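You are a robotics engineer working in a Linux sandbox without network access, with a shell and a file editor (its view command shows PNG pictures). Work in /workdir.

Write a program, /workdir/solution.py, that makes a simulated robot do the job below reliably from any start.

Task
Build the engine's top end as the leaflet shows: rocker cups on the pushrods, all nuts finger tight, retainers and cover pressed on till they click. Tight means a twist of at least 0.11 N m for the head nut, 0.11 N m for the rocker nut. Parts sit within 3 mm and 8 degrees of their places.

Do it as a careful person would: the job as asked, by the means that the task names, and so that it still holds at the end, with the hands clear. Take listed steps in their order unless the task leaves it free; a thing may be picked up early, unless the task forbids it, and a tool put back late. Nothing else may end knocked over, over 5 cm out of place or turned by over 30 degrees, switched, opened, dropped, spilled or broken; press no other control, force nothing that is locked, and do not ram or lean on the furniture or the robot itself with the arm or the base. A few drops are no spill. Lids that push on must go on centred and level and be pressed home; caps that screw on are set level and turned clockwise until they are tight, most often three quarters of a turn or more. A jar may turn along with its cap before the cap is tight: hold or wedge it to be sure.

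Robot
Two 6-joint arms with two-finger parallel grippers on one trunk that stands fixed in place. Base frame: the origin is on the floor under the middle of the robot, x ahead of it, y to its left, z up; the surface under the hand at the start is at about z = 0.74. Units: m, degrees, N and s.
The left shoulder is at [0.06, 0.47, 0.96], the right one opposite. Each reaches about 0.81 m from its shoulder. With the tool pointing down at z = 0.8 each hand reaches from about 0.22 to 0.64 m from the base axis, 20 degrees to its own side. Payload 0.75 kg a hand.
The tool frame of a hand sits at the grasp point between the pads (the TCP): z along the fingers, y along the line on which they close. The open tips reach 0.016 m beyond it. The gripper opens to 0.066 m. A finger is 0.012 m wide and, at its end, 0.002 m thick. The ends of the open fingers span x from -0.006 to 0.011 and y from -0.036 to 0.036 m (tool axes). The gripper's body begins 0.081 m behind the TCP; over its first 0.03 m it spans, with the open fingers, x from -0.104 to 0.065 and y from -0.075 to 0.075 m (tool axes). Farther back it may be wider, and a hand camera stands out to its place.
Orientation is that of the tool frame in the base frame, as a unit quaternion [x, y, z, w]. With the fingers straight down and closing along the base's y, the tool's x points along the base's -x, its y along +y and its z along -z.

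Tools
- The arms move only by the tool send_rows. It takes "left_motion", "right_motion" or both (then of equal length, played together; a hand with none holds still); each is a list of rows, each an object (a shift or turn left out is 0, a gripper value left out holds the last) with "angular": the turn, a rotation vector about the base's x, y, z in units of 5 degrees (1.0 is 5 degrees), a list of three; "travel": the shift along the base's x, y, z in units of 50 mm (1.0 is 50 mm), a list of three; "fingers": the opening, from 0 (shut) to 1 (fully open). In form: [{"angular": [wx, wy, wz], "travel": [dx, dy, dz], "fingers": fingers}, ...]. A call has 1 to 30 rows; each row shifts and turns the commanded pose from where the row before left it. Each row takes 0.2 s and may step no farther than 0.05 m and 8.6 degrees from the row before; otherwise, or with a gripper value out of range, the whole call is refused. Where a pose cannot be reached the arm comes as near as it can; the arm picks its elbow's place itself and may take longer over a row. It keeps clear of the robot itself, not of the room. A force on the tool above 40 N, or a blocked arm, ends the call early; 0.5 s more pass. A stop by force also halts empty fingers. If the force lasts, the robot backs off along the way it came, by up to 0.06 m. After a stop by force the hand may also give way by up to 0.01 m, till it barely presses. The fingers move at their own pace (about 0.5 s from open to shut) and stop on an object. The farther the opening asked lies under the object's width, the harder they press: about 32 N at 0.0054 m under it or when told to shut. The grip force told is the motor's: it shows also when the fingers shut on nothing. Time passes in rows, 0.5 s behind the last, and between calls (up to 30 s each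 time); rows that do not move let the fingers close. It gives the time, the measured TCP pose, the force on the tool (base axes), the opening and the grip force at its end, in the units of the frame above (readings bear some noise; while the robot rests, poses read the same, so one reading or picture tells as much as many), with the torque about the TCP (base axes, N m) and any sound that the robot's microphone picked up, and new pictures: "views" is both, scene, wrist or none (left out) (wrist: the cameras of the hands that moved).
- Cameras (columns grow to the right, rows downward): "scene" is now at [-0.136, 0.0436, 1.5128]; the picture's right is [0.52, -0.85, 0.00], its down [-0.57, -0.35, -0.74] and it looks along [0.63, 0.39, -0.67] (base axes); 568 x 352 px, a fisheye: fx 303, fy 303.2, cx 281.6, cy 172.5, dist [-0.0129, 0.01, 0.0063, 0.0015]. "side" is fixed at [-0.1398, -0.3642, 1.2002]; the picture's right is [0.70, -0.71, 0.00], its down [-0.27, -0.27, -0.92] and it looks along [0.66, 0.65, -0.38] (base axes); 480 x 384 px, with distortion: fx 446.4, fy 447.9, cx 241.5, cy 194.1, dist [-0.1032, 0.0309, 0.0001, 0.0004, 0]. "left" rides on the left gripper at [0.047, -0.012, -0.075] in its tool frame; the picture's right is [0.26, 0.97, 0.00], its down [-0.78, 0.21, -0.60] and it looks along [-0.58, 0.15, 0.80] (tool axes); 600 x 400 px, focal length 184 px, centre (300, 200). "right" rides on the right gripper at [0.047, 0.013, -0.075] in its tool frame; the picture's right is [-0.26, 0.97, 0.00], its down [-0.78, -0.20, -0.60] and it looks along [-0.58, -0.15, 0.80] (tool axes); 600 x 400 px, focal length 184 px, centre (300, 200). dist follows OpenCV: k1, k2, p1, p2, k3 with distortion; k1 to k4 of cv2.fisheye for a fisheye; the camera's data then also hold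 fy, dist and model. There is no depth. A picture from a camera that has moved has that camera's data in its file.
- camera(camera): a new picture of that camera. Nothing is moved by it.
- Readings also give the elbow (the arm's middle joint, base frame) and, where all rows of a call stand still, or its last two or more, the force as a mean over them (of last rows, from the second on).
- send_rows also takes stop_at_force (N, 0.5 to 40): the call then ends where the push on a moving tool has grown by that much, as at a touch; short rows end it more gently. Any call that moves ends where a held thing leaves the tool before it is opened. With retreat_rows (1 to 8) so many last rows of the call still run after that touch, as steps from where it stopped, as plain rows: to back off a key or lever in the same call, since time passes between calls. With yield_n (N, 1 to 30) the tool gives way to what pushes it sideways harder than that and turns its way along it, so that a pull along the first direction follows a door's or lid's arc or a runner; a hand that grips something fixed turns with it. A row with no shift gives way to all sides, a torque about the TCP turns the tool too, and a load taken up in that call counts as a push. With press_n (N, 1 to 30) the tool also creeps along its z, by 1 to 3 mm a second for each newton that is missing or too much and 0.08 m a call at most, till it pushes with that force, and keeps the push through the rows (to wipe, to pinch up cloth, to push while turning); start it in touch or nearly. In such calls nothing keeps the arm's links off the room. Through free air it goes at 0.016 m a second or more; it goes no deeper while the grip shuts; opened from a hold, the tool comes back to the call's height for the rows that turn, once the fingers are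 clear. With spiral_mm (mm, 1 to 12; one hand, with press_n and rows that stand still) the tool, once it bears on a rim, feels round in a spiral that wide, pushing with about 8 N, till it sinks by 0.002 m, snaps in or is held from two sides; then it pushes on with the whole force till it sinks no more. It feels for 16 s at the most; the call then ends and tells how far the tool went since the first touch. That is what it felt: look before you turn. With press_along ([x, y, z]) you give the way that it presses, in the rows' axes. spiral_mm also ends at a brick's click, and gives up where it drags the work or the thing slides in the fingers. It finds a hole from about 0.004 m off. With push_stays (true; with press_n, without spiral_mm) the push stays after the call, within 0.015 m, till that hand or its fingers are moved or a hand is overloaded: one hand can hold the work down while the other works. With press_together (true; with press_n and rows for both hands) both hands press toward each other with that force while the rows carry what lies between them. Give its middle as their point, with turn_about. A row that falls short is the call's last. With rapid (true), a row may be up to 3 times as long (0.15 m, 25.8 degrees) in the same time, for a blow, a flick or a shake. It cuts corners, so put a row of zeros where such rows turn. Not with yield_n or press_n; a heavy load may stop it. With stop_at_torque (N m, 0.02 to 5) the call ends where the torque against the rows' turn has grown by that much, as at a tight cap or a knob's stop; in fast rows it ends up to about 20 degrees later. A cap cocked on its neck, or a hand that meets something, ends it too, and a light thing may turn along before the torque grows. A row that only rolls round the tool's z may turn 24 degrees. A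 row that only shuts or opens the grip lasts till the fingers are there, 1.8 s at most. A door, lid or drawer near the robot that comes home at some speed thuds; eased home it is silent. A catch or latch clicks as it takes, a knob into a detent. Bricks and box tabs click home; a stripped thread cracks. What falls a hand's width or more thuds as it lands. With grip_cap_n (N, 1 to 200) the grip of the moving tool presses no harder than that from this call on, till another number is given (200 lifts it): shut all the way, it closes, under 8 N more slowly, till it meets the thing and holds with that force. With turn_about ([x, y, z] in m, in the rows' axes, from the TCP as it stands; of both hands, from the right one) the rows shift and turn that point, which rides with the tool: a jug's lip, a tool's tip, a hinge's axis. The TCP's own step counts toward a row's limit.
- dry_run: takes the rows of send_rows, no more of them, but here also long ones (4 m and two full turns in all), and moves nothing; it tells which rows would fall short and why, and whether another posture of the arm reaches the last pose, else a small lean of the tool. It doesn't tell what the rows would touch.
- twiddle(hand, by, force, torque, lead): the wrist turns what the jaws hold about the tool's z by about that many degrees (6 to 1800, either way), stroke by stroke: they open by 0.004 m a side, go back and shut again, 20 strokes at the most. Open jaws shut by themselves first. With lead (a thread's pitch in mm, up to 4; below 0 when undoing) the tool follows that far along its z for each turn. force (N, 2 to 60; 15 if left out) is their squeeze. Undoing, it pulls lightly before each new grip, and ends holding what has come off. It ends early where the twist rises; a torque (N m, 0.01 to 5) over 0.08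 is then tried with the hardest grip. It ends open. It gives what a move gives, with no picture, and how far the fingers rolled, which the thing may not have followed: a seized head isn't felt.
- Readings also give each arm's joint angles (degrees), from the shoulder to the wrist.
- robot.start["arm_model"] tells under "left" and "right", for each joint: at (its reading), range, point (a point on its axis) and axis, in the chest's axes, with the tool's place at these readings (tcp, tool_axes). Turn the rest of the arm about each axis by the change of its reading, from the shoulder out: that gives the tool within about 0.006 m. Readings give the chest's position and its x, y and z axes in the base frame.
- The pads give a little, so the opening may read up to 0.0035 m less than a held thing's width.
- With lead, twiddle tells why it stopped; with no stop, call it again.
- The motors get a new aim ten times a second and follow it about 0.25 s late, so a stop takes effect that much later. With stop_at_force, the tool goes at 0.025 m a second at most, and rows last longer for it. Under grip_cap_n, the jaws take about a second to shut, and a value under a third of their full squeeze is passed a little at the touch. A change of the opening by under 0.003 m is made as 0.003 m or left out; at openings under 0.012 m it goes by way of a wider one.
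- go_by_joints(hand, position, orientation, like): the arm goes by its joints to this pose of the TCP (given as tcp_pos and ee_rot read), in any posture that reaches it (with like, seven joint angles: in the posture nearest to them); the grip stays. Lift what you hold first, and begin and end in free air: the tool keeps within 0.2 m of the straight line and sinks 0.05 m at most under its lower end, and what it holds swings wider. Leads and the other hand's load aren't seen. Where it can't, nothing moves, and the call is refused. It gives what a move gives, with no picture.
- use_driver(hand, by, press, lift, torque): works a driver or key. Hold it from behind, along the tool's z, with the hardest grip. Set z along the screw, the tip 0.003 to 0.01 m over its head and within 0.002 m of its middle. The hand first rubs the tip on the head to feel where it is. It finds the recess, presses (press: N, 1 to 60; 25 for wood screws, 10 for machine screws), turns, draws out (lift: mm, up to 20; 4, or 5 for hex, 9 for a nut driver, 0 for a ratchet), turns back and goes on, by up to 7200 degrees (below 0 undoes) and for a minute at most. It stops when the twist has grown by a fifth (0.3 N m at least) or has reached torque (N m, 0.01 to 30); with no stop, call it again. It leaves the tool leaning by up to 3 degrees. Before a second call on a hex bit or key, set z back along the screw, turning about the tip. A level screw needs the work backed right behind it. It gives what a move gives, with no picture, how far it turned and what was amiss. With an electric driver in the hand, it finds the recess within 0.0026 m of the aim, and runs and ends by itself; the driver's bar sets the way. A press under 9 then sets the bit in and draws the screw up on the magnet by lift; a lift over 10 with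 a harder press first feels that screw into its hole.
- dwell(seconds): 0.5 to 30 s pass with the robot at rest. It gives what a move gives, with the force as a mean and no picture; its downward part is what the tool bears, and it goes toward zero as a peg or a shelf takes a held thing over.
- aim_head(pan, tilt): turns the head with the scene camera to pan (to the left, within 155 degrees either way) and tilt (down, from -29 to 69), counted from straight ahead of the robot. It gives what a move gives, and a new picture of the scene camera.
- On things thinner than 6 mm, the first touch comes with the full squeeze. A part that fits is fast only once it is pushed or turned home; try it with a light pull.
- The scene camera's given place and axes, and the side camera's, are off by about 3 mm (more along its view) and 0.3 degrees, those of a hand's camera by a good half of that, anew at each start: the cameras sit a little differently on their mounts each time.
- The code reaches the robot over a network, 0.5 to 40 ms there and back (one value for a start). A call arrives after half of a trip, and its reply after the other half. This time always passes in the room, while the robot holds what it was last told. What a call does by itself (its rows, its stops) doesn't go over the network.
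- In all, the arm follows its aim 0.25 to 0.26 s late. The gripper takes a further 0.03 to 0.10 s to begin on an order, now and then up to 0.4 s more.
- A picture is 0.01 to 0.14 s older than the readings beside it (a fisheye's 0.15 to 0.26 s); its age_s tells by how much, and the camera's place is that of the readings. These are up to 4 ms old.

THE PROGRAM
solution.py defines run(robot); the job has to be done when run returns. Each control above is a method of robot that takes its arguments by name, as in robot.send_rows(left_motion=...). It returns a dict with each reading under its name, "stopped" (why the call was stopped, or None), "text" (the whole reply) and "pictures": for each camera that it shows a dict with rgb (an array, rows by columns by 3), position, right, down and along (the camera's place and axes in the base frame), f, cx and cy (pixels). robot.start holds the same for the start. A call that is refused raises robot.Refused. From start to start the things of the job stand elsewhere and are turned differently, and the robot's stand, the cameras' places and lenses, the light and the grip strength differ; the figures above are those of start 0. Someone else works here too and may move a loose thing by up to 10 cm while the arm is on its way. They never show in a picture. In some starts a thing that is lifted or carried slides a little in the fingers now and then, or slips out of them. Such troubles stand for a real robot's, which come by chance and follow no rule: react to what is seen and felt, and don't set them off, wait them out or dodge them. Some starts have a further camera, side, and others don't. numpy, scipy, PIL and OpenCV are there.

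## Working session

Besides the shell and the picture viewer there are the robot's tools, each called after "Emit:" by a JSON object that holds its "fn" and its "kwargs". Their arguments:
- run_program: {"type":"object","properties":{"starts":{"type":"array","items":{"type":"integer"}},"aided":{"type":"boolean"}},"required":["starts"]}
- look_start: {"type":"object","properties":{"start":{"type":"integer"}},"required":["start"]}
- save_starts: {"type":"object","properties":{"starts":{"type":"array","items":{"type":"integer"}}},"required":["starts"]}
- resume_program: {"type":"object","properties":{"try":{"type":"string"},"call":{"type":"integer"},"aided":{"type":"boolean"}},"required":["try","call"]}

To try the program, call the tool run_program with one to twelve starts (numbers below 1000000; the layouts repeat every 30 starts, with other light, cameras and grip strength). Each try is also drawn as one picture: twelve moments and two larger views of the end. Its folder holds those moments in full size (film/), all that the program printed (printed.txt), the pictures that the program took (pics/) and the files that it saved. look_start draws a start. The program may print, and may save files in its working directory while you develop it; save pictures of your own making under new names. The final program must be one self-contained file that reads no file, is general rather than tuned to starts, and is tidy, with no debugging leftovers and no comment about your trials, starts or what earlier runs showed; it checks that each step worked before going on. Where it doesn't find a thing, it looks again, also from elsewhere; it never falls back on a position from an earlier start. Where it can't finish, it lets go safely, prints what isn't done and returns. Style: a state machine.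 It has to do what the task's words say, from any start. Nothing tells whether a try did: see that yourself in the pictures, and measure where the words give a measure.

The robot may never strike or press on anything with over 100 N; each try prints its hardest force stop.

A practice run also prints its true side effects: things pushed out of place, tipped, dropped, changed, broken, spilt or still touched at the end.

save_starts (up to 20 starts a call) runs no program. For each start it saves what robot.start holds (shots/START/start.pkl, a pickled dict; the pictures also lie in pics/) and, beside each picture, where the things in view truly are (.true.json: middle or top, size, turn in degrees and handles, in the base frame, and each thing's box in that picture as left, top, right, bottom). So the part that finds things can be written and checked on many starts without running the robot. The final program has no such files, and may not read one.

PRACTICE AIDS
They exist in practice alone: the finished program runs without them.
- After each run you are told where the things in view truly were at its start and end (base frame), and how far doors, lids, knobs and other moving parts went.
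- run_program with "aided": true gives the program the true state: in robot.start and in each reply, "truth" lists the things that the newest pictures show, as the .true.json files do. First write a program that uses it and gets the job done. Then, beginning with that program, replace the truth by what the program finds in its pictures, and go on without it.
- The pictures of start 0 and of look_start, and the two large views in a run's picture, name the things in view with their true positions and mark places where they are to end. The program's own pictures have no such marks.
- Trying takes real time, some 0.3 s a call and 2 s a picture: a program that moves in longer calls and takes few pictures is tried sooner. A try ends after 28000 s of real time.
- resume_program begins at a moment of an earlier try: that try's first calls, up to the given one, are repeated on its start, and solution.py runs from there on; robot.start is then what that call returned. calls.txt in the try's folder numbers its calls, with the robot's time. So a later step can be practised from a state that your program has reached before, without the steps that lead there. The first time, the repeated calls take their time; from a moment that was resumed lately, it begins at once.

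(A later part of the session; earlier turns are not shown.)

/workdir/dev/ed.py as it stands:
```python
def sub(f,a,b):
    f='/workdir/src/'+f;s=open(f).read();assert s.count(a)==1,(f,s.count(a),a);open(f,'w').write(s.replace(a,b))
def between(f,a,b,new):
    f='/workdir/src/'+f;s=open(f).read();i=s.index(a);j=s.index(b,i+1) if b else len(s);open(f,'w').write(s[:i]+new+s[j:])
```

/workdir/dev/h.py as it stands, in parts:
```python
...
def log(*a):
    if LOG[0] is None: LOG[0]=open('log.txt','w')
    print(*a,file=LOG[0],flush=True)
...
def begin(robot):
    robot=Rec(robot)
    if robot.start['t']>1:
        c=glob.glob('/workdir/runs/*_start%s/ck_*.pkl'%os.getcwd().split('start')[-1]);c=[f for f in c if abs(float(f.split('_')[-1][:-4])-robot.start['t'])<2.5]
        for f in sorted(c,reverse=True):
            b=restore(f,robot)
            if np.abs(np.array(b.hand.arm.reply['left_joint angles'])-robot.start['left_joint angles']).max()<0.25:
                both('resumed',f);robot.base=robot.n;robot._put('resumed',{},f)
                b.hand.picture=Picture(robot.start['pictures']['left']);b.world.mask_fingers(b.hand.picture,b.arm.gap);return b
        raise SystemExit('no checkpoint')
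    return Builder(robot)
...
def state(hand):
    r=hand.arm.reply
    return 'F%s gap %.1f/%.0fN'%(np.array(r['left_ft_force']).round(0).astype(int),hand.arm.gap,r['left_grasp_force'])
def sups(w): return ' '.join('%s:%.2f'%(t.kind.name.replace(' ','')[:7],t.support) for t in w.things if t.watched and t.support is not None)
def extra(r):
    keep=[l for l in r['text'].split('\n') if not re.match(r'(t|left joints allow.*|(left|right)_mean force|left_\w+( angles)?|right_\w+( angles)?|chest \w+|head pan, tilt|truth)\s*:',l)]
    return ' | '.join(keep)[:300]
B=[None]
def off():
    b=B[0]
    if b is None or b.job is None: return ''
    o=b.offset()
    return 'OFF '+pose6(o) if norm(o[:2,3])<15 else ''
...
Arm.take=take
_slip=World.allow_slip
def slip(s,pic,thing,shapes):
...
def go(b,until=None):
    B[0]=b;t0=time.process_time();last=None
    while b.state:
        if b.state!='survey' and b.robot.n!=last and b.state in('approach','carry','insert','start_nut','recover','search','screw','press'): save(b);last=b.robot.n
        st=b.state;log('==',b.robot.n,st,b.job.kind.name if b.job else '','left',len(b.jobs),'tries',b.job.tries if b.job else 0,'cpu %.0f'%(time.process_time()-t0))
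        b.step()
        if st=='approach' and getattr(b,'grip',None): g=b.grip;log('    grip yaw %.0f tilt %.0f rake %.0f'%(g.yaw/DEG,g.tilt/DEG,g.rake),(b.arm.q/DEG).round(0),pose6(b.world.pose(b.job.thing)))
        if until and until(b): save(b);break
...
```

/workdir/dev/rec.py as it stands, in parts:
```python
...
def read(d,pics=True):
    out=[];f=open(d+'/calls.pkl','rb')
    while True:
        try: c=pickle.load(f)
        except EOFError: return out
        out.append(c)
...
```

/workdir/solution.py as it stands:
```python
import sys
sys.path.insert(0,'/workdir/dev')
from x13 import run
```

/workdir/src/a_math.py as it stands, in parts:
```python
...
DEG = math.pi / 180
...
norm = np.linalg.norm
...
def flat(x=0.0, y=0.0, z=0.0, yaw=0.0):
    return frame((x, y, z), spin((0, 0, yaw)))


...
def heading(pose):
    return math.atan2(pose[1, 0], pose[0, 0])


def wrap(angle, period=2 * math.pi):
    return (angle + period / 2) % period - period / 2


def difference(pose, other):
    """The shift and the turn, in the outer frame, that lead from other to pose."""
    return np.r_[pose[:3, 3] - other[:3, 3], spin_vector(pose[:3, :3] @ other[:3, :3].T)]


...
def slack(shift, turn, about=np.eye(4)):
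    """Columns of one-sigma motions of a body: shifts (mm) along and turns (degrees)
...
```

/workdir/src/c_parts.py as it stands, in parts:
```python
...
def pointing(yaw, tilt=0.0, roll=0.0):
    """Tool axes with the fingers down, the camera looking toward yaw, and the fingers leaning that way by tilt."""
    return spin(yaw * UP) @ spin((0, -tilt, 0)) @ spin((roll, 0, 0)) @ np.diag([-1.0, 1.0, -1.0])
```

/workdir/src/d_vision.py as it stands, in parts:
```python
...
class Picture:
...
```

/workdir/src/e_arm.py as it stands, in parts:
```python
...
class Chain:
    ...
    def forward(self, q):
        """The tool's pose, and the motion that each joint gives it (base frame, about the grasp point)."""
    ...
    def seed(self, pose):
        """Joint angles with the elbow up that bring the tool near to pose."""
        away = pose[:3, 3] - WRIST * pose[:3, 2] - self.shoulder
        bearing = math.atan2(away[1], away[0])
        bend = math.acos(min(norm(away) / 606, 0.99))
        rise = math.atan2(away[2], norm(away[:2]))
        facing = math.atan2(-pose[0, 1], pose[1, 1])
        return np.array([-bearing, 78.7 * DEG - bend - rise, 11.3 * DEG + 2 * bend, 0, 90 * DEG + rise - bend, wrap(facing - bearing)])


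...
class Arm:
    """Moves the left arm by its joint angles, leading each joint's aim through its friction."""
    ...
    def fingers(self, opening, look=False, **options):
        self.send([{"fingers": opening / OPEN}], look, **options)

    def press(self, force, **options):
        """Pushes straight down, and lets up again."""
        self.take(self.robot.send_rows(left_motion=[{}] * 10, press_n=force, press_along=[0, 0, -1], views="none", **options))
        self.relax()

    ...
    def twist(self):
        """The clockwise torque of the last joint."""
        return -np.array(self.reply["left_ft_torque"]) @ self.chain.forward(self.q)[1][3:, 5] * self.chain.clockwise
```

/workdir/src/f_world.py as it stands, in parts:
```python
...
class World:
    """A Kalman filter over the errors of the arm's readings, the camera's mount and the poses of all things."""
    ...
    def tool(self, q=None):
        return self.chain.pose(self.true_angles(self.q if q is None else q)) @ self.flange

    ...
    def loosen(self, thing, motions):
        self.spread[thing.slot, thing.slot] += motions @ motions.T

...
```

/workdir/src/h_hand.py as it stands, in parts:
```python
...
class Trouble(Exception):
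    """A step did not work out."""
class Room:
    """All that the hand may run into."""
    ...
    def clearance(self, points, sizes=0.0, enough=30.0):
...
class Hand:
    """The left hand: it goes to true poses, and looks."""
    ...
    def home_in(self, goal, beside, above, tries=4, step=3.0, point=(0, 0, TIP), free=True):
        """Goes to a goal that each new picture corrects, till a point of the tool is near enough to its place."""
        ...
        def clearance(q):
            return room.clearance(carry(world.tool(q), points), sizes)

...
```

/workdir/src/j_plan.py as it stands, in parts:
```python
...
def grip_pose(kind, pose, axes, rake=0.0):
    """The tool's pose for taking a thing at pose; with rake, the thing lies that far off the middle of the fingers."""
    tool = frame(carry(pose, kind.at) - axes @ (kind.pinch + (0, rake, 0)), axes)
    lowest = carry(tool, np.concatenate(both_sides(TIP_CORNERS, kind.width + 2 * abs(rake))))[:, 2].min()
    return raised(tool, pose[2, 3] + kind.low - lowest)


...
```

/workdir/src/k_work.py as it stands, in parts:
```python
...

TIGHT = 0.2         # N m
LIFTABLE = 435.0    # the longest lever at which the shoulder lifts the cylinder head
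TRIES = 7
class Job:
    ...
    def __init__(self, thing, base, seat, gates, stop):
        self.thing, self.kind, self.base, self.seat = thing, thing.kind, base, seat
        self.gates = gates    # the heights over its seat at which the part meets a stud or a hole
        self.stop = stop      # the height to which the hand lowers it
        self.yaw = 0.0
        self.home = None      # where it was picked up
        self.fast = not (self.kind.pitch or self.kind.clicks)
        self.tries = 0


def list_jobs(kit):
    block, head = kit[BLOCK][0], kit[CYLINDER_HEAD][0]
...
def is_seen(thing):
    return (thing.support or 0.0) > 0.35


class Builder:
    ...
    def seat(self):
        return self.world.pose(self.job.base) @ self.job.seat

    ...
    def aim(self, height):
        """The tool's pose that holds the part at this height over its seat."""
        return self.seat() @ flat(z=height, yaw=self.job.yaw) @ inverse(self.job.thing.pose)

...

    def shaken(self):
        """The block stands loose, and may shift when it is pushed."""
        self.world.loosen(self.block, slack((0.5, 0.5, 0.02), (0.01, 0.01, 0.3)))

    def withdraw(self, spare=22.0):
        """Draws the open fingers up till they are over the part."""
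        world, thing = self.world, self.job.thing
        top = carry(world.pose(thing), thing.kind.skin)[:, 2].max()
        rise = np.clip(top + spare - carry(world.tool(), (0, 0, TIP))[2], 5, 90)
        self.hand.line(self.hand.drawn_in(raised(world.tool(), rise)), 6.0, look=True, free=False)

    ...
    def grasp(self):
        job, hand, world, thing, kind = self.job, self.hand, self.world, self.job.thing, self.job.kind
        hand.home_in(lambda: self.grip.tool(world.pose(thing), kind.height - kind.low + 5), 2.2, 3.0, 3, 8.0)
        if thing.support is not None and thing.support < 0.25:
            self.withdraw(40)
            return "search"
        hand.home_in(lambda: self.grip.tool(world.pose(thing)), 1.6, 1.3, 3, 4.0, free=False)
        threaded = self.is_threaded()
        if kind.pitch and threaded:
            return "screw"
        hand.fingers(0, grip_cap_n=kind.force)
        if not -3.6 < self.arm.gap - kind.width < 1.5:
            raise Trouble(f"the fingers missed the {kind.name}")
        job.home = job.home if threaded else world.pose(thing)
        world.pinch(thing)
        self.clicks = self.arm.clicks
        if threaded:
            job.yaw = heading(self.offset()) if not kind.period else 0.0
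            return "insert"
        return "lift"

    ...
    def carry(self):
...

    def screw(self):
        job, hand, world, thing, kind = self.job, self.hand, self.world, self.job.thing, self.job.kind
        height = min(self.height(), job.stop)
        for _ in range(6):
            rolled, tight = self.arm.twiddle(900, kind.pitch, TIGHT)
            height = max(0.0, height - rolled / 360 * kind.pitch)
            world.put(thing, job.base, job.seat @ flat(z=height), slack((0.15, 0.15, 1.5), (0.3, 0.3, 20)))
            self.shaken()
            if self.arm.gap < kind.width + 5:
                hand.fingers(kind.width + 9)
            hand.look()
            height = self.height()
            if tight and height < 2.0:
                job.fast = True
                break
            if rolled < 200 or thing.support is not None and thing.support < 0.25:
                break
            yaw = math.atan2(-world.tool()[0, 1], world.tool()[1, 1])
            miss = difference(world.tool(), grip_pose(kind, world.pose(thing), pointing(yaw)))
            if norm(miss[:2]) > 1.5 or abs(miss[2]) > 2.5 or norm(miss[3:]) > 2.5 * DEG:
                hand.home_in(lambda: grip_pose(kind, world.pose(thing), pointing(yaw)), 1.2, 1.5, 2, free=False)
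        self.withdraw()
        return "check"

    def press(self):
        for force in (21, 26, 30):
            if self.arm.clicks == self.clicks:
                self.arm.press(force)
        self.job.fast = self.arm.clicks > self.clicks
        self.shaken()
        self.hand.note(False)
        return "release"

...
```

```bash
cd /workdir/dev; python3 - <<'E'
from ed import *
sub('e_arm.py','''        """The clockwise torque of the last joint."""
        return -np.array(self.reply["left_ft_torque"]) @ self.chain.forward(self.q)[1][3:, 5] * self.chain.clockwise''',
'''        """How hard the last joint turns clockwise."""
        return np.array(self.reply["left_ft_torque"]) @ self.chain.forward(self.q)[1][3:, 5]''')
sub('a_math.py','''def wrap(''','''def facing(tool):
    """The heading toward which the hand's camera looks."""
    return math.atan2(-tool[0, 1], tool[1, 1])


def wrap(''')
sub('e_arm.py','''        facing = math.atan2(-pose[0, 1], pose[1, 1])
''','')
sub('e_arm.py','wrap(facing - bearing)','wrap(facing(pose) - bearing)')
sub('k_work.py','TIGHT = 0.2         # N m','TIGHT = 0.11        # N m')
sub('k_work.py','''        self.tries = 0
''','''        self.tries = 0
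        self.idle = []        # the wrist's twist while the nut runs freely
        self.strokes = 0
''')
between('k_work.py','    def screw(self):','    def press(self):','''    def over_nut(self):
        """The upright pose of the tool, nearest to the present one, that grips the nut by two flats."""
        pose, yaw = self.world.pose(self.job.thing), facing(self.world.tool())
        return grip_pose(self.job.kind, pose, pointing(yaw + wrap(heading(pose) - yaw, 60 * DEG)))

    def take_nut(self):
        if not self.hand.held:
            miss = difference(self.world.tool(), self.over_nut())
            if norm(miss[:2]) > 1.0 or abs(miss[2]) > 1.5 or norm(miss[3:5]) > 2 * DEG or abs(miss[5]) > 7 * DEG:
                self.hand.home_in(self.over_nut, 1.0, 1.5, 3, free=False)
            self.shut()

    def leave_nut(self, height):
        job = self.job
        pose = job.seat @ flat(z=max(height, 0.0), yaw=facing(self.world.tool()) - heading(self.seat()))
        self.world.put(job.thing, job.base, pose, slack((0.15, 0.15, 0.8), (0.3, 0.3, 14)))
        self.shaken(0.4)

    def roll_limit(self, way):
        """How far the last joint can turn one way before the hand's body meets something."""
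        room, q = Room(self.world), self.arm.q.copy()
        while way * q[5] < 150 * DEG and room.clearance(carry(self.world.tool(q + way * np.eye(6)[5] * 0.2), BODY)) > 12:
            q[5] += way * 5 * DEG
        return q[5]

    def screw(self):
        """One stroke: the fingers roll the nut on, let go of it and roll back."""
        job, arm, kind = self.job, self.arm, self.job.kind
        self.take_nut()
        height, first, high = min(self.height(), job.stop), arm.q[5], self.roll_limit(1)
        free = arm.roll(self.roll_limit(-1), kind.pitch, stop_at_torque=0.08)
        job.idle += [arm.twist()] * free
        self.hand.note(False)
        self.leave_nut(height - kind.pitch * (first - arm.q[5]) / (2 * math.pi))
        arm.roll(high - (high - arm.aim[5]) % (60 * DEG), opening=kind.width + 9, look=True)
        self.hand.note(True)
        job.strokes += 1
        if not free and self.height() < 2.0:
            return "tighten"
        if job.strokes % 14 == 0:
            raise Trouble(f"the {kind.name} does not run down")
        return "screw"

    def tighten(self):
        """Turns the nut on by small steps, till the wrist feels well over the twist asked for or the pads give way."""
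        job, arm = self.job, self.arm
        self.take_nut()
        idle, gap, twists, best = max(np.median(job.idle or [0.04]), 0.0), arm.gap, [0.0], 0.0
        while len(twists) < 32 and best < 1.6 * TIGHT and arm.gap < gap + 0.7:
            arm.roll(arm.aim[5] - 2.5 * DEG)
            twists.append(arm.twist() - idle)
            best = np.mean(twists[-2:])
        job.fast = best > 1.25 * TIGHT
        self.hand.note(False)
        self.leave_nut(0.0)
        self.hand.fingers(job.kind.width + 9, look=not job.fast)
        if not job.fast:
            job.tries += 1
            return "screw" if job.tries < TRIES else "give_up"
        self.withdraw()
        return "check"

''')
sub('k_work.py','''    def shaken(self):
        """The block stands loose, and may shift when it is pushed."""
        self.world.loosen(self.block, slack((0.5, 0.5, 0.02), (0.01, 0.01, 0.3)))
''','''    def shaken(self, share=1.0):
        """The block stands loose, and may shift when it is pushed."""
        self.world.loosen(self.block, share * slack((0.5, 0.5, 0.02), (0.01, 0.01, 0.3)))

    def shut(self):
        kind = self.job.kind
        self.hand.fingers(0, grip_cap_n=kind.force)
        if not -3.6 < self.arm.gap - kind.width < 2.2:
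            raise Trouble(f"the fingers missed the {kind.name}")
''')
sub('k_work.py','''        hand.fingers(0, grip_cap_n=kind.force)
        if not -3.6 < self.arm.gap - kind.width < 1.5:
            raise Trouble(f"the fingers missed the {kind.name}")
        job.home''','''        self.shut()
        job.home''')
sub('k_work.py','(thing.support or 0.0) > 0.35','(thing.support or 0.0) > 0.42')
E
grep -n "facing" ../src/*.py | head -20
python3 - <<'E'
s=open('/workdir/dev/h.py').read()
s=s.replace("_slip=World.allow_slip","""_roll=Arm.roll
def roll(s,angle,*a,**k):
    q=s.q[5];r=_roll(s,angle,*a,**k);b=B[0];e=''
    if b and s.reply.get('truth'):
        p=b.seat();t=[t for t in s.reply['truth'] if t['name']==b.job.kind.name and np.hypot(t['centre'][0]*1000-p[0,3],t['centre'][1]*1000-p[1,3])<20]
        if t: e='true %s %s'%(t[0]['yaw'],t[0]['centre'][2])
    log(' ',s.robot.n,'t%.0f roll %.0f>%.0f tw %.2f'%(s.reply['t'],q/DEG,s.q[5]/DEG,s.twist()),state(b.hand) if b else '',e);return r
Arm.roll=roll
_note=Hand.note
def note(s,look):
    _note(s,look)
    if look and sys._getframe(1).f_code.co_name=='screw': log(' ',s.robot.n,'seen',sups(s.world),off(),'miss',(difference(s.world.tool(),B[0].over_nut())*[1,1,1,57,57,57]).round(1))
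Hand.note=note
_slip=World.allow_slip""")
s=s.replace("in('approach','carry','insert','start_nut','recover','search','screw','press')","in('approach','carry','insert','start_nut','recover','search','tighten','press','check')")
s=s.replace("t|left joints allow.*|","t|(left|right) joints allow.*|stops so far.*|")
s=s.replace("b.hand.picture=Picture(","""[setattr(j,'idle',getattr(j,'idle',[])) or setattr(j,'strokes',getattr(j,'strokes',0)) for j in b.jobs];b.hand.picture=Picture(""")
open('/workdir/dev/h.py','w').write(s)
E
cd ..; printf "import sys\nsys.path.insert(0,'/workdir/dev')\nfrom h import run\n" > solution.py
```

```text
../src/a_math.py:48:def facing(tool):
../src/e_arm.py:45:        return np.array([-bearing, 78.7 * DEG - bend - rise, 11.3 * DEG + 2 * bend, 0, 90 * DEG + rise - bend, wrap(facing(pose) - bearing)])
../src/i_survey.py:104:                facing = heading(flat(yaw=math.atan2(*(around[:2, 3] - world.chain.shoulder[:2])[::-1]))) + yaw * DEG
../src/i_survey.py:105:                place = np.r_[around[:2, 3], TABLE + 130] - 20 * spin(facing * UP)[:, 0]
../src/i_survey.py:106:                if not hand.view(thing, [hand.drawn_in(frame(place + height * UP, pointing(facing))) for height in (0, 40, 80)], OPEN):
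../src/k_work.py:291:        pose, yaw = self.world.pose(self.job.thing), facing(self.world.tool())
../src/k_work.py:303:        pose = job.seat @ flat(z=max(height, 0.0), yaw=facing(self.world.tool()) - heading(self.seat()))
```

```bash
cd /workdir; sed -i 's/facing = heading(flat(yaw=math.atan2(\*(around\[:2, 3\] - world.chain.shoulder\[:2\])\[::-1\]))) + yaw \* DEG/toward = math.atan2(*(around[:2, 3] - world.chain.shoulder[:2])[::-1]) + yaw * DEG/; s/spin(facing \* UP)/spin(toward * UP)/; s/pointing(facing)/pointing(toward)/' src/i_survey.py; python3 dev/lint.py | head
```

```text
unused local axes slack
unused local origin slack
unused local side rod
unused local a skin
unused local x skin
unused local y skin
unused local r skin
unused local total tints
unused local back screens
unused local room view
```

Emit:
{"fn": "resume_program", "kwargs": {"try": "025_start1", "call": 89, "aided": true}}

```text
start 1: the program ran to its end; ended at 1348 s after 472 calls; force stops 1, the hardest at 41 N; side effects: none; picture: runs/028_start1/film.png
truly, at the start (base frame, m): copper head gasket middle [0.357, 0.589, 0.755], turned -86.0 degrees; cylinder head middle [0.526, 0.541, 0.784], turned -101.0 degrees; valve spring middle [0.522, 0.093, 0.761], turned -116.0 degrees; engine pushrod middle [0.523, -0.041, 0.805], turned -116.0 degrees; rocker arm middle [0.448, 0.007, 0.757], turned -116.0 degrees; valve spring middle [0.5, 0.049, 0.761], turned -116.0 degrees; engine pushrod middle [0.499, -0.09, 0.805], turned -116.0 degrees; rocker arm middle [0.429, -0.034, 0.757], turned -116.0 degrees; head nut middle [0.414, 0.146, 0.761], turned -116.0 degrees; head nut middle [0.389, 0.094, 0.761], turned -116.0 degrees; head nut middle [0.363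, 0.042, 0.761], turned -116.0 degrees; head nut middle [0.338, -0.01, 0.761], turned -116.0 degrees; spring retainer middle [0.468, 0.12, 0.754], turned -116.0 degrees; rocker nut middle [0.436, -0.084, 0.757], turned -116.0 degrees; spring retainer middle [0.446, 0.075, 0.754], turned -116.0 degrees; rocker nut middle [0.382, -0.057, 0.757], turned -116.0 degrees
truly, at the end (base frame, m): copper head gasket middle [0.455, 0.339, 0.823], turned -90.0 degrees; cylinder head middle [0.451, 0.339, 0.868], turned -90.0 degrees; valve spring middle [0.431, 0.36, 0.871], turned -87.0 degrees; engine pushrod middle [0.575, 0.366, 0.747], turned -97.0 degrees; rocker arm middle [0.447, 0.008, 0.757], turned -116.0 degrees; valve spring middle [0.431, 0.318, 0.871], turned -64.0 degrees; engine pushrod middle [0.499, -0.089, 0.805], turned -116.0 degrees; rocker arm middle [0.428, -0.033, 0.757], turned -116.0 degrees; head nut middle [0.412, 0.394, 0.865], turned -91.0 degrees; head nut middle [0.498, 0.286, 0.865], turned -92.0 degrees; head nut middle [0.412, 0.286, 0.865], turned -110.0 degrees; head nut middle [0.498, 0.394, 0.865], turned -86.0 degrees; spring retainer middle [0.431, 0.36, 0.886], turned -120.0 degrees; rocker nut middle [0.435, -0.083, 0.757], turned -116.0 degrees; spring retainer middle [0.431, 0.318, 0.886], turned -94.0 degrees; rocker nut middle [0.381, -0.057, 0.757], turned -116.0 degrees
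resumed /workdir/runs/025_start1/ck_0089_236.80.pkl
check: the retainer is not home
check: the retainer is not home
check: the retainer is not home
insert: the pushrod does not go home
insert: the pushrod does not go home
insert: the pushrod does not go home
insert: the pushrod does not go home
check: the pushrod is not home
Not done: pushrod, pushrod, rocker, rocker, rocker nut, rocker nut, cover
```

```bash
cd /workdir; ls; wc -l src/*.py dev/*.py; cat src/k_work.py
```

```text
dev
pics
runs
shots
solution.py
src
start0
tmp
    97 src/a_math.py
   125 src/b_shape.py
   200 src/c_parts.py
   199 src/d_vision.py
   178 src/e_arm.py
   214 src/f_world.py
    77 src/g_find.py
   178 src/h_hand.py
   116 src/i_survey.py
    64 src/j_plan.py
   443 src/k_work.py
     7 dev/ba1.py
    20 dev/ba2.py
    64 dev/ba3.py
    14 dev/draw.py
     4 dev/ed.py
    51 dev/ex.py
    46 dev/g.py
   111 dev/h.py
    30 dev/kin.py
    13 dev/lg.py
    24 dev/lint.py
    13 dev/mont.py
    20 dev/ov.py
    99 dev/par.py
    16 dev/plot.py
    37 dev/rec.py
    27 dev/t1.py
    12 dev/t10.py
    28 dev/t11.py
    12 dev/t12.py
    30 dev/t2.py
    21 dev/t3.py
     6 dev/t4.py
    37 dev/t5.py
    18 dev/t6.py
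    23 dev/t7.py
     5 dev/t8.py
    18 dev/t9.py
     9 dev/tr.py
    10 dev/tw.py
     7 dev/v.py
    25 dev/x1.py
    16 dev/x10.py
    12 dev/x11.py
    19 dev/x12.py
    27 dev/x13.py
    18 dev/x2.py
    29 dev/x3.py
    26 dev/x4.py
    10 dev/x5.py
    22 dev/x6.py
    14 dev/x7.py
    15 dev/x8.py
    17 dev/x9.py
  2973 total
# ------------------------------------------------------------------ the work

TIGHT = 0.11        # N m
LIFTABLE = 435.0    # the longest lever at which the shoulder lifts the cylinder head
TRIES = 7


class Job:
    """One part and its seat, which is given in the frame of the thing that it goes on."""

    def __init__(self, thing, base, seat, gates, stop):
        self.thing, self.kind, self.base, self.seat = thing, thing.kind, base, seat
        self.gates = gates    # the heights over its seat at which the part meets a stud or a hole
        self.stop = stop      # the height to which the hand lowers it
        self.yaw = 0.0
        self.home = None      # where it was picked up
        self.fast = not (self.kind.pitch or self.kind.clicks)
        self.tries = 0
        self.idle = []        # the wrist's twist while the nut runs freely
        self.strokes = 0


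def list_jobs(kit):
    block, head = kit[BLOCK][0], kit[CYLINDER_HEAD][0]
    steps = [(DOWEL, block, DOWEL_HOLES, -8.0, (8.0,), -1.5),
             (GASKET, block, [(0, 0)], 0.0, (STUD, 12.0), 4.5),
             (CYLINDER_HEAD, block, [(0, 0)], 2.0, (STUD - 2, 10.0), -3.0),
             (HEAD_NUT, block, STUDS, HEAD + 2, (STUD - HEAD - 2,), 7.2),
             (SPRING, head, VALVES, HEAD + 5.4, (32.1, 7.0), -1.0),
             (RETAINER, head, VALVES, HEAD + 27.8, (9.7,), 0.0),
             (PUSHROD, head, PUSHROD_HOLES, -37.5, (HEAD + 42.9, 39.5), -1.0),
             (ROCKER, head, ROCKER_STUDS, HEAD + 39.0, (18.9,), -1.0),
             (ROCKER_NUT, head, ROCKER_STUDS, HEAD + 51.5, (6.4,), 6.3),
             (COVER, head, [(0, 0)], HEAD, (68.0, 6.5), -1.0)]
    return [Job(thing, base, flat(x, y, z), gates, stop)
            for kind, base, places, z, gates, stop in steps for thing, (x, y) in zip(kit[kind], places)]


def is_seen(thing):
    return (thing.support or 0.0) > 0.42


class Builder:
    """The state machine. Each state is a method that does one step, checks it, and names the next state."""

    def __init__(self, robot):
        self.robot = robot
        self.hand = Hand(robot)
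        self.arm, self.world = self.hand.arm, self.hand.world
        self.scout = Scout(robot, self.hand)
        self.jobs, self.job = [], None
        self.state = "survey"

    def step(self):
        try:
            self.state = getattr(self, self.state)()
        except (Trouble, self.robot.Refused) as trouble:
            print(f"{self.state}: {trouble}")
            if self.job is None or self.state in ("give_up", "finish"):
                self.state = "report"
            else:
                self.job.tries += 1
                self.state = "recover" if self.job.tries < TRIES else "give_up"

    # what the states share

    def seat(self):
        return self.world.pose(self.job.base) @ self.job.seat

    def offset(self):
        """The part's pose, seen from its seat."""
        return inverse(self.seat()) @ self.world.pose(self.job.thing)

    def height(self):
        return self.offset()[2, 3]

    def aside(self):
        return norm(self.offset()[:2, 3])

    def aim(self, height):
        """The tool's pose that holds the part at this height over its seat."""
        return self.seat() @ flat(z=height, yaw=self.job.yaw) @ inverse(self.job.thing.pose)

    def is_threaded(self):
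        """Whether the part sits on its stud or in its hole, however far down."""
        return self.aside() < 3.5 and self.height() < self.job.gates[0] + 1.5 and lean(self.offset()) < 12 * DEG

    def move_part(self, height, free=False):
        self.hand.line(self.aim(height), 3.0, self.job.thing.pose[:3, 3], look=True, free=free)

    def line_up(self, height, within, free=True):
        return self.hand.home_in(lambda: self.aim(height), within, 2.0, 5, point=self.job.thing.pose[:3, 3], free=free)

    def sink(self, goal, stride=12.0):
        """Lowers the part in strides; tells whether it got near the goal."""
        while True:
            start = self.height()
            self.move_part(max(goal, start - stride))
            if self.height() < goal + 2.5:
                return True
            if self.height() > start - 1.5:
                return False

    def feel(self):
        """Lets the part find its way off a rim."""
        self.arm.press(8, spiral_mm=3)
        self.shaken()
        self.hand.look()

    def shaken(self, share=1.0):
        """The block stands loose, and may shift when it is pushed."""
        self.world.loosen(self.block, share * slack((0.5, 0.5, 0.02), (0.01, 0.01, 0.3)))

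    def shut(self):
        kind = self.job.kind
        self.hand.fingers(0, grip_cap_n=kind.force)
        if not -3.6 < self.arm.gap - kind.width < 2.2:
            raise Trouble(f"the fingers missed the {kind.name}")

    def withdraw(self, spare=22.0):
        """Draws the open fingers up till they are over the part."""
        world, thing = self.world, self.job.thing
        top = carry(world.pose(thing), thing.kind.skin)[:, 2].max()
        rise = np.clip(top + spare - carry(world.tool(), (0, 0, TIP))[2], 5, 90)
        self.hand.line(self.hand.drawn_in(raised(world.tool(), rise)), 6.0, look=True, free=False)

    # the states

    def survey(self):
        self.scout.clear_view()
        kit = self.scout.find_kit()
        self.scout.gauge_arm(kit)
        self.block, self.tray = kit[BLOCK][0], kit[TRAY][0]
        self.scout.turned_round(self.block)
        self.jobs = list_jobs(kit)
        return "next"

    def next(self):
        if not self.jobs:
            return "finish"
        self.job = self.jobs[0]
        thing = self.job.thing
        if not thing.watched:
            thing.watched = True
            self.world.loosen(thing, slack((0.7, 0.7, 0.1), (0.2, 0.2, 1)))
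        return "approach"

    def approach(self):
        """Brings the open fingers over the part, and makes sure that it is there."""
        job, hand, world, thing, kind = self.job, self.hand, self.world, self.job.thing, self.job.kind
        planned, threaded = world.pose(thing), self.is_threaded()
        keyed = kind.period and kind.period > 2 and not threaded
        tilts = [0] if kind.pitch and threaded else range(0, 52, 4)
        self.grip = choose_grip(world, thing, tilts, raised(self.seat(), max(job.stop, 0)) if keyed else None, kind.rise)
        if self.grip is None:
            raise Trouble(f"there is no way to grip the {kind.name}")
        hand.travel(self.grip.tool(world.pose(thing), kind.height - kind.low + 30), self.grip.opening)
        if kind.tints and kind is not COVER and not threaded and self.scout.turned_round(thing):
            return "approach"
        if not is_seen(thing):
            return "search"
        change = difference(world.pose(thing), planned)
        return "approach" if norm(change[:3]) > 12 or kind.closings and norm(change[3:]) > 12 * DEG else "grasp"

    def search(self):
        self.job.tries += 1
        if self.job.tries >= TRIES:
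            return "give_up"
        self.scout.find_again(self.job.thing)
        return "approach"

    def grasp(self):
        job, hand, world, thing, kind = self.job, self.hand, self.world, self.job.thing, self.job.kind
        hand.home_in(lambda: self.grip.tool(world.pose(thing), kind.height - kind.low + 5), 2.2, 3.0, 3, 8.0)
        if thing.support is not None and thing.support < 0.25:
            self.withdraw(40)
            return "search"
        hand.home_in(lambda: self.grip.tool(world.pose(thing)), 1.6, 1.3, 3, 4.0, free=False)
        threaded = self.is_threaded()
        if kind.pitch and threaded:
            return "screw"
        self.shut()
        job.home = job.home if threaded else world.pose(thing)
        world.pinch(thing)
        self.clicks = self.arm.clicks
        if threaded:
            job.yaw = heading(self.offset()) if not kind.period else 0.0
            return "insert"
        return "lift"

    def lift(self):
        job, hand, world = self.job, self.hand, self.world
        if job.kind.weight:
            self.slide_nearer(LIFTABLE - 20 * job.tries)
        start = world.tool()
        hand.bear(job.kind.weight)
        hand.line(raised(start, job.kind.rise), 5.0, look=True, free=False)
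        world.loosen(self.tray, slack((0.2, 0.2, 0.01), (0.01, 0.01, 0.05)))
        if world.tool()[2, 3] < start[2, 3] + job.kind.rise / 2:
            hand.bear(0.0)
            hand.line(start, 5.0, look=True, free=False)
            job.tries += 1
            return "lift" if job.tries < TRIES else "give_up"
        if job.kind is GASKET and job.home[2, 3] < TABLE + 30 and not any(t.kind is STAND for t in world.things):
            world.add(STAND, job.home)
        return "carry"

    def slide_nearer(self, limit):
        """The shoulder cannot lift the cylinder head from far out, so it is first slid inward over the table."""
        hand, world = self.hand, self.world
        room, (points, sizes) = Room(world), hand.body([self.arm.gap])
        for _ in range(3):
            start = world.tool()
            best, inward = (lever(world, start) - 5, None), unit((world.chain.shoulder - start[:3, 3]) * (1, 1, 0))
            if best[0] < limit - 5:
                return
            for bearing in np.radians(range(-75, 76, 15)):
                for distance in range(6, 130, 6):
                    tool = frame(start[:3, 3] + distance * spin(bearing * UP) @ inward, start[:3, :3])
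                    q = world.solve(tool, self.arm.q)
                    if q is None or abs(q[4]) < 7 * DEG or room.clearance(carry(raised(tool, 8), points), sizes) < 4:
                        break
                    cost = max(lever(world, tool), limit - 12) + 0.03 * distance
                    best = min(best, (cost, tool), key=lambda pair: pair[0])
            if best[1] is None:
                return
            hand.line(best[1], 4.0, look=True, free=False)

    def carry(self):
        job, hand, world, kind = self.job, self.hand, self.world, self.job.kind
        room, best = Room(world), (math.inf, None)
        for job.yaw in [0.0] if kind.period and kind.period > 2 else np.radians(range(0, 360, 10)):
            cost = stance_cost(world, room, self.aim(max(job.stop, 0)), kind.width + 8, job.gates[0] + 10)
            if cost is not None and cost < best[0]:
                best = cost, job.yaw
        if best[1] is None:
            raise Trouble(f"the hand does not fit where the {kind.name} goes")
        job.yaw = best[1]
        hover = self.aim(job.gates[0] + 22)
        if kind is CYLINDER_HEAD:
            beside = [frame(hover[:3, 3] + distance * spin(bearing * UP)[:, 0], hover[:3, :3])
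                      for distance in (110, 150) for bearing in np.radians(range(0, 360, 20))]
            hand.view(job.base, [tool for tool in beside if lever(world, tool) < LIFTABLE and abs(world.wrist_bend(tool)) > 10 * DEG])
        hand.travel(self.aim(job.gates[0] + 22))
        if job.base.support is not None and job.base.support < 0.25:
            raise Trouble(f"the {job.base.kind.name} is not where it was")
        return "start_nut" if kind.pitch else "insert"

    def insert(self):
        job = self.job
        for gate in job.gates:
            if self.height() > gate - 2.5:
                self.pass_gate(gate, gate == job.gates[0])
        if not self.sink(job.stop) and self.height() > max(job.stop, 0) + 3:
            self.feel()
            if self.height() > max(job.stop, 0) + 3:
                raise Trouble(f"the {job.kind.name} does not go home")
        return "press" if job.kind.clicks else "release"

    def pass_gate(self, gate, first):
        """Gets the part over the tip of a stud, or into the mouth of a hole."""
        job = self.job
        within = 2.5 if first and job.kind is COVER else 0.7
        if not first and self.height() > gate + 5:
            self.sink(gate + 3)
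        for attempt in range(3):
            if first or attempt or self.aside() > 1.0:
                self.line_up(gate + 3, within, first)
            if self.sink(max(gate - 6, job.stop), 8.0) or self.height() < gate - 3:
                return
            self.feel()
            if self.height() < gate - 3:
                return
        raise Trouble(f"the {job.kind.name} does not go on")

    def start_nut(self):
        """Sets a nut on the tip of its stud."""
        job = self.job
        for _ in range(6):
            self.line_up(job.gates[0] + 2.2, 0.6)
            self.move_part(job.stop - 2.0)
            if self.height() > job.stop + 1.0:
                self.move_part(job.stop - 3.0)
            if self.aside() < 0.85 and self.height() < job.stop + 1.2:
                upright = lean(inverse(self.seat()) @ self.world.tool() @ frame(axes=pointing(0))) < 3.5 * DEG
                return "screw" if upright and abs(job.thing.pose[0, 3]) < 2.5 else "release"
        raise Trouble(f"the {job.kind.name} does not sit on its stud")

    def over_nut(self):
        """The upright pose of the tool, nearest to the present one, that grips the nut by two flats."""
        pose, yaw = self.world.pose(self.job.thing), facing(self.world.tool())
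        return grip_pose(self.job.kind, pose, pointing(yaw + wrap(heading(pose) - yaw, 60 * DEG)))

    def take_nut(self):
        if not self.hand.held:
            miss = difference(self.world.tool(), self.over_nut())
            if norm(miss[:2]) > 1.0 or abs(miss[2]) > 1.5 or norm(miss[3:5]) > 2 * DEG or abs(miss[5]) > 7 * DEG:
                self.hand.home_in(self.over_nut, 1.0, 1.5, 3, free=False)
            self.shut()

    def leave_nut(self, height):
        job = self.job
        pose = job.seat @ flat(z=max(height, 0.0), yaw=facing(self.world.tool()) - heading(self.seat()))
        self.world.put(job.thing, job.base, pose, slack((0.15, 0.15, 0.8), (0.3, 0.3, 14)))
        self.shaken(0.4)

    def roll_limit(self, way):
        """How far the last joint can turn one way before the hand's body meets something."""
        room, q = Room(self.world), self.arm.q.copy()
        while way * q[5] < 150 * DEG and room.clearance(carry(self.world.tool(q + way * np.eye(6)[5] * 0.2), BODY)) > 12:
            q[5] += way * 5 * DEG
        return q[5]

    def screw(self):
        """One stroke: the fingers roll the nut on, let go of it and roll back."""
        job, arm, kind = self.job, self.arm, self.job.kind
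        self.take_nut()
        height, first, high = min(self.height(), job.stop), arm.q[5], self.roll_limit(1)
        free = arm.roll(self.roll_limit(-1), kind.pitch, stop_at_torque=0.08)
        job.idle += [arm.twist()] * free
        self.hand.note(False)
        self.leave_nut(height - kind.pitch * (first - arm.q[5]) / (2 * math.pi))
        arm.roll(high - (high - arm.aim[5]) % (60 * DEG), opening=kind.width + 9, look=True)
        self.hand.note(True)
        job.strokes += 1
        if not free and self.height() < 2.0:
            return "tighten"
        if job.strokes % 14 == 0:
            raise Trouble(f"the {kind.name} does not run down")
        return "screw"

    def tighten(self):
        """Turns the nut on by small steps, till the wrist feels well over the twist asked for or the pads give way."""
        job, arm = self.job, self.arm
        self.take_nut()
        idle, gap, twists, best = max(np.median(job.idle or [0.04]), 0.0), arm.gap, [0.0], 0.0
        while len(twists) < 32 and best < 1.6 * TIGHT and arm.gap < gap + 0.7:
            arm.roll(arm.aim[5] - 2.5 * DEG)
            twists.append(arm.twist() - idle)
            best = np.mean(twists[-2:])
        job.fast = best > 1.25 * TIGHT
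        self.hand.note(False)
        self.leave_nut(0.0)
        self.hand.fingers(job.kind.width + 9, look=not job.fast)
        if not job.fast:
            job.tries += 1
            return "screw" if job.tries < TRIES else "give_up"
        self.withdraw()
        return "check"

    def press(self):
        for force in (21, 26, 30):
            if self.arm.clicks == self.clicks:
                self.arm.press(force)
        self.job.fast = self.arm.clicks > self.clicks
        self.shaken()
        self.hand.note(False)
        return "release"

    def release(self):
        job, hand = self.job, self.hand
        self.world.hand_over(job.thing, job.base)
        self.world.loosen(job.thing, slack((0.7, 0.7, 3.0 if job.kind is GASKET else 1.2), 0.7 if job.kind.tints else 2))
        if job.kind.weight:
            hand.bear(0.0)
            self.arm.relax()
        self.shaken()
        hand.fingers(min(OPEN, job.kind.width + 9))
        self.withdraw()
        return "check"

    def check(self):
        """Looks whether the part has stayed in its place."""
        job, world, thing, kind = self.job, self.world, self.job.thing, self.job.kind
        if not is_seen(thing):
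            self.hand.view(thing, stances_round(self.seat()[:3, 3] + kind.height * UP, (0, 30), (45, 70), (0, 15)))
        if not is_seen(thing):
            return "search"
        offset = self.offset()
        turn = abs(heading(offset)) if kind.period and kind.period > 2 else 0.0
        if job.fast and self.aside() < 2.5 and offset[2, 3] < 2.5 and max(lean(offset), turn) < 6.5 * DEG:
            if kind is CYLINDER_HEAD:
                world.put(thing, job.base, job.seat, slack((0.4, 0.4, 0.4), (0.1, 0.1, 0.3)))
            else:
                world.put(thing, job.base, job.seat @ flat(yaw=heading(offset)), slack(0.1, 0.1))
                thing.watched = False
            self.jobs.pop(0)
            return "next"
        if kind.pitch and not job.fast and self.is_threaded():
            job.tries += 1
            return "approach" if job.tries < TRIES else "give_up"
        raise Trouble(f"the {kind.name} is not home")

    def recover(self):
        """Gets the hand back into free air, with the part or without it."""
        job, hand, world, thing = self.job, self.hand, self.world, self.job.thing
        self.arm.relax()
        hand.note(False)
        if hand.held and self.arm.gap > job.kind.width - 4.5:
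            rise = job.gates[0] + 12 - self.height() if self.aside() < 15 else 15.0
            hand.line(raised(world.tool(), max(rise, 3.0)), 5.0, look=True, free=False)
            return "carry"
        if hand.held:
            world.hand_over(thing, None)
            world.loosen(thing, slack(3, 5))
            hand.bear(0.0)
        hand.fingers(min(OPEN, job.kind.width + job.kind.spare))
        self.withdraw()
        return "approach"

    def give_up(self):
        """Puts back what the hand holds, or leaves it where it is guided."""
        job, hand, world = self.job, self.hand, self.world
        if hand.held:
            if not self.is_threaded():
                hand.travel(raised(job.home, job.kind.rise) @ inverse(job.thing.pose))
                for height in (job.kind.rise / 2, 0.0):
                    hand.home_in(lambda: raised(job.home, height) @ inverse(job.thing.pose), 1.0, 2.0, 3, free=False)
            world.hand_over(job.thing, None)
            hand.bear(0.0)
            self.arm.relax()
            hand.fingers(min(OPEN, job.kind.width + 9))
            self.withdraw()
        return "finish"

    def finish(self):
        self.hand.travel(LOOKOUT, look=False)
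        return "report"

    def report(self):
        if self.job is None:
            print("Not done: nothing has been fitted.")
        elif self.jobs:
            print("Not done:", ", ".join(job.kind.name for job in self.jobs))
        else:
            print("The top end is built.")
        return None


def run(robot):
    builder = Builder(robot)
    while builder.state:
        builder.step()
```

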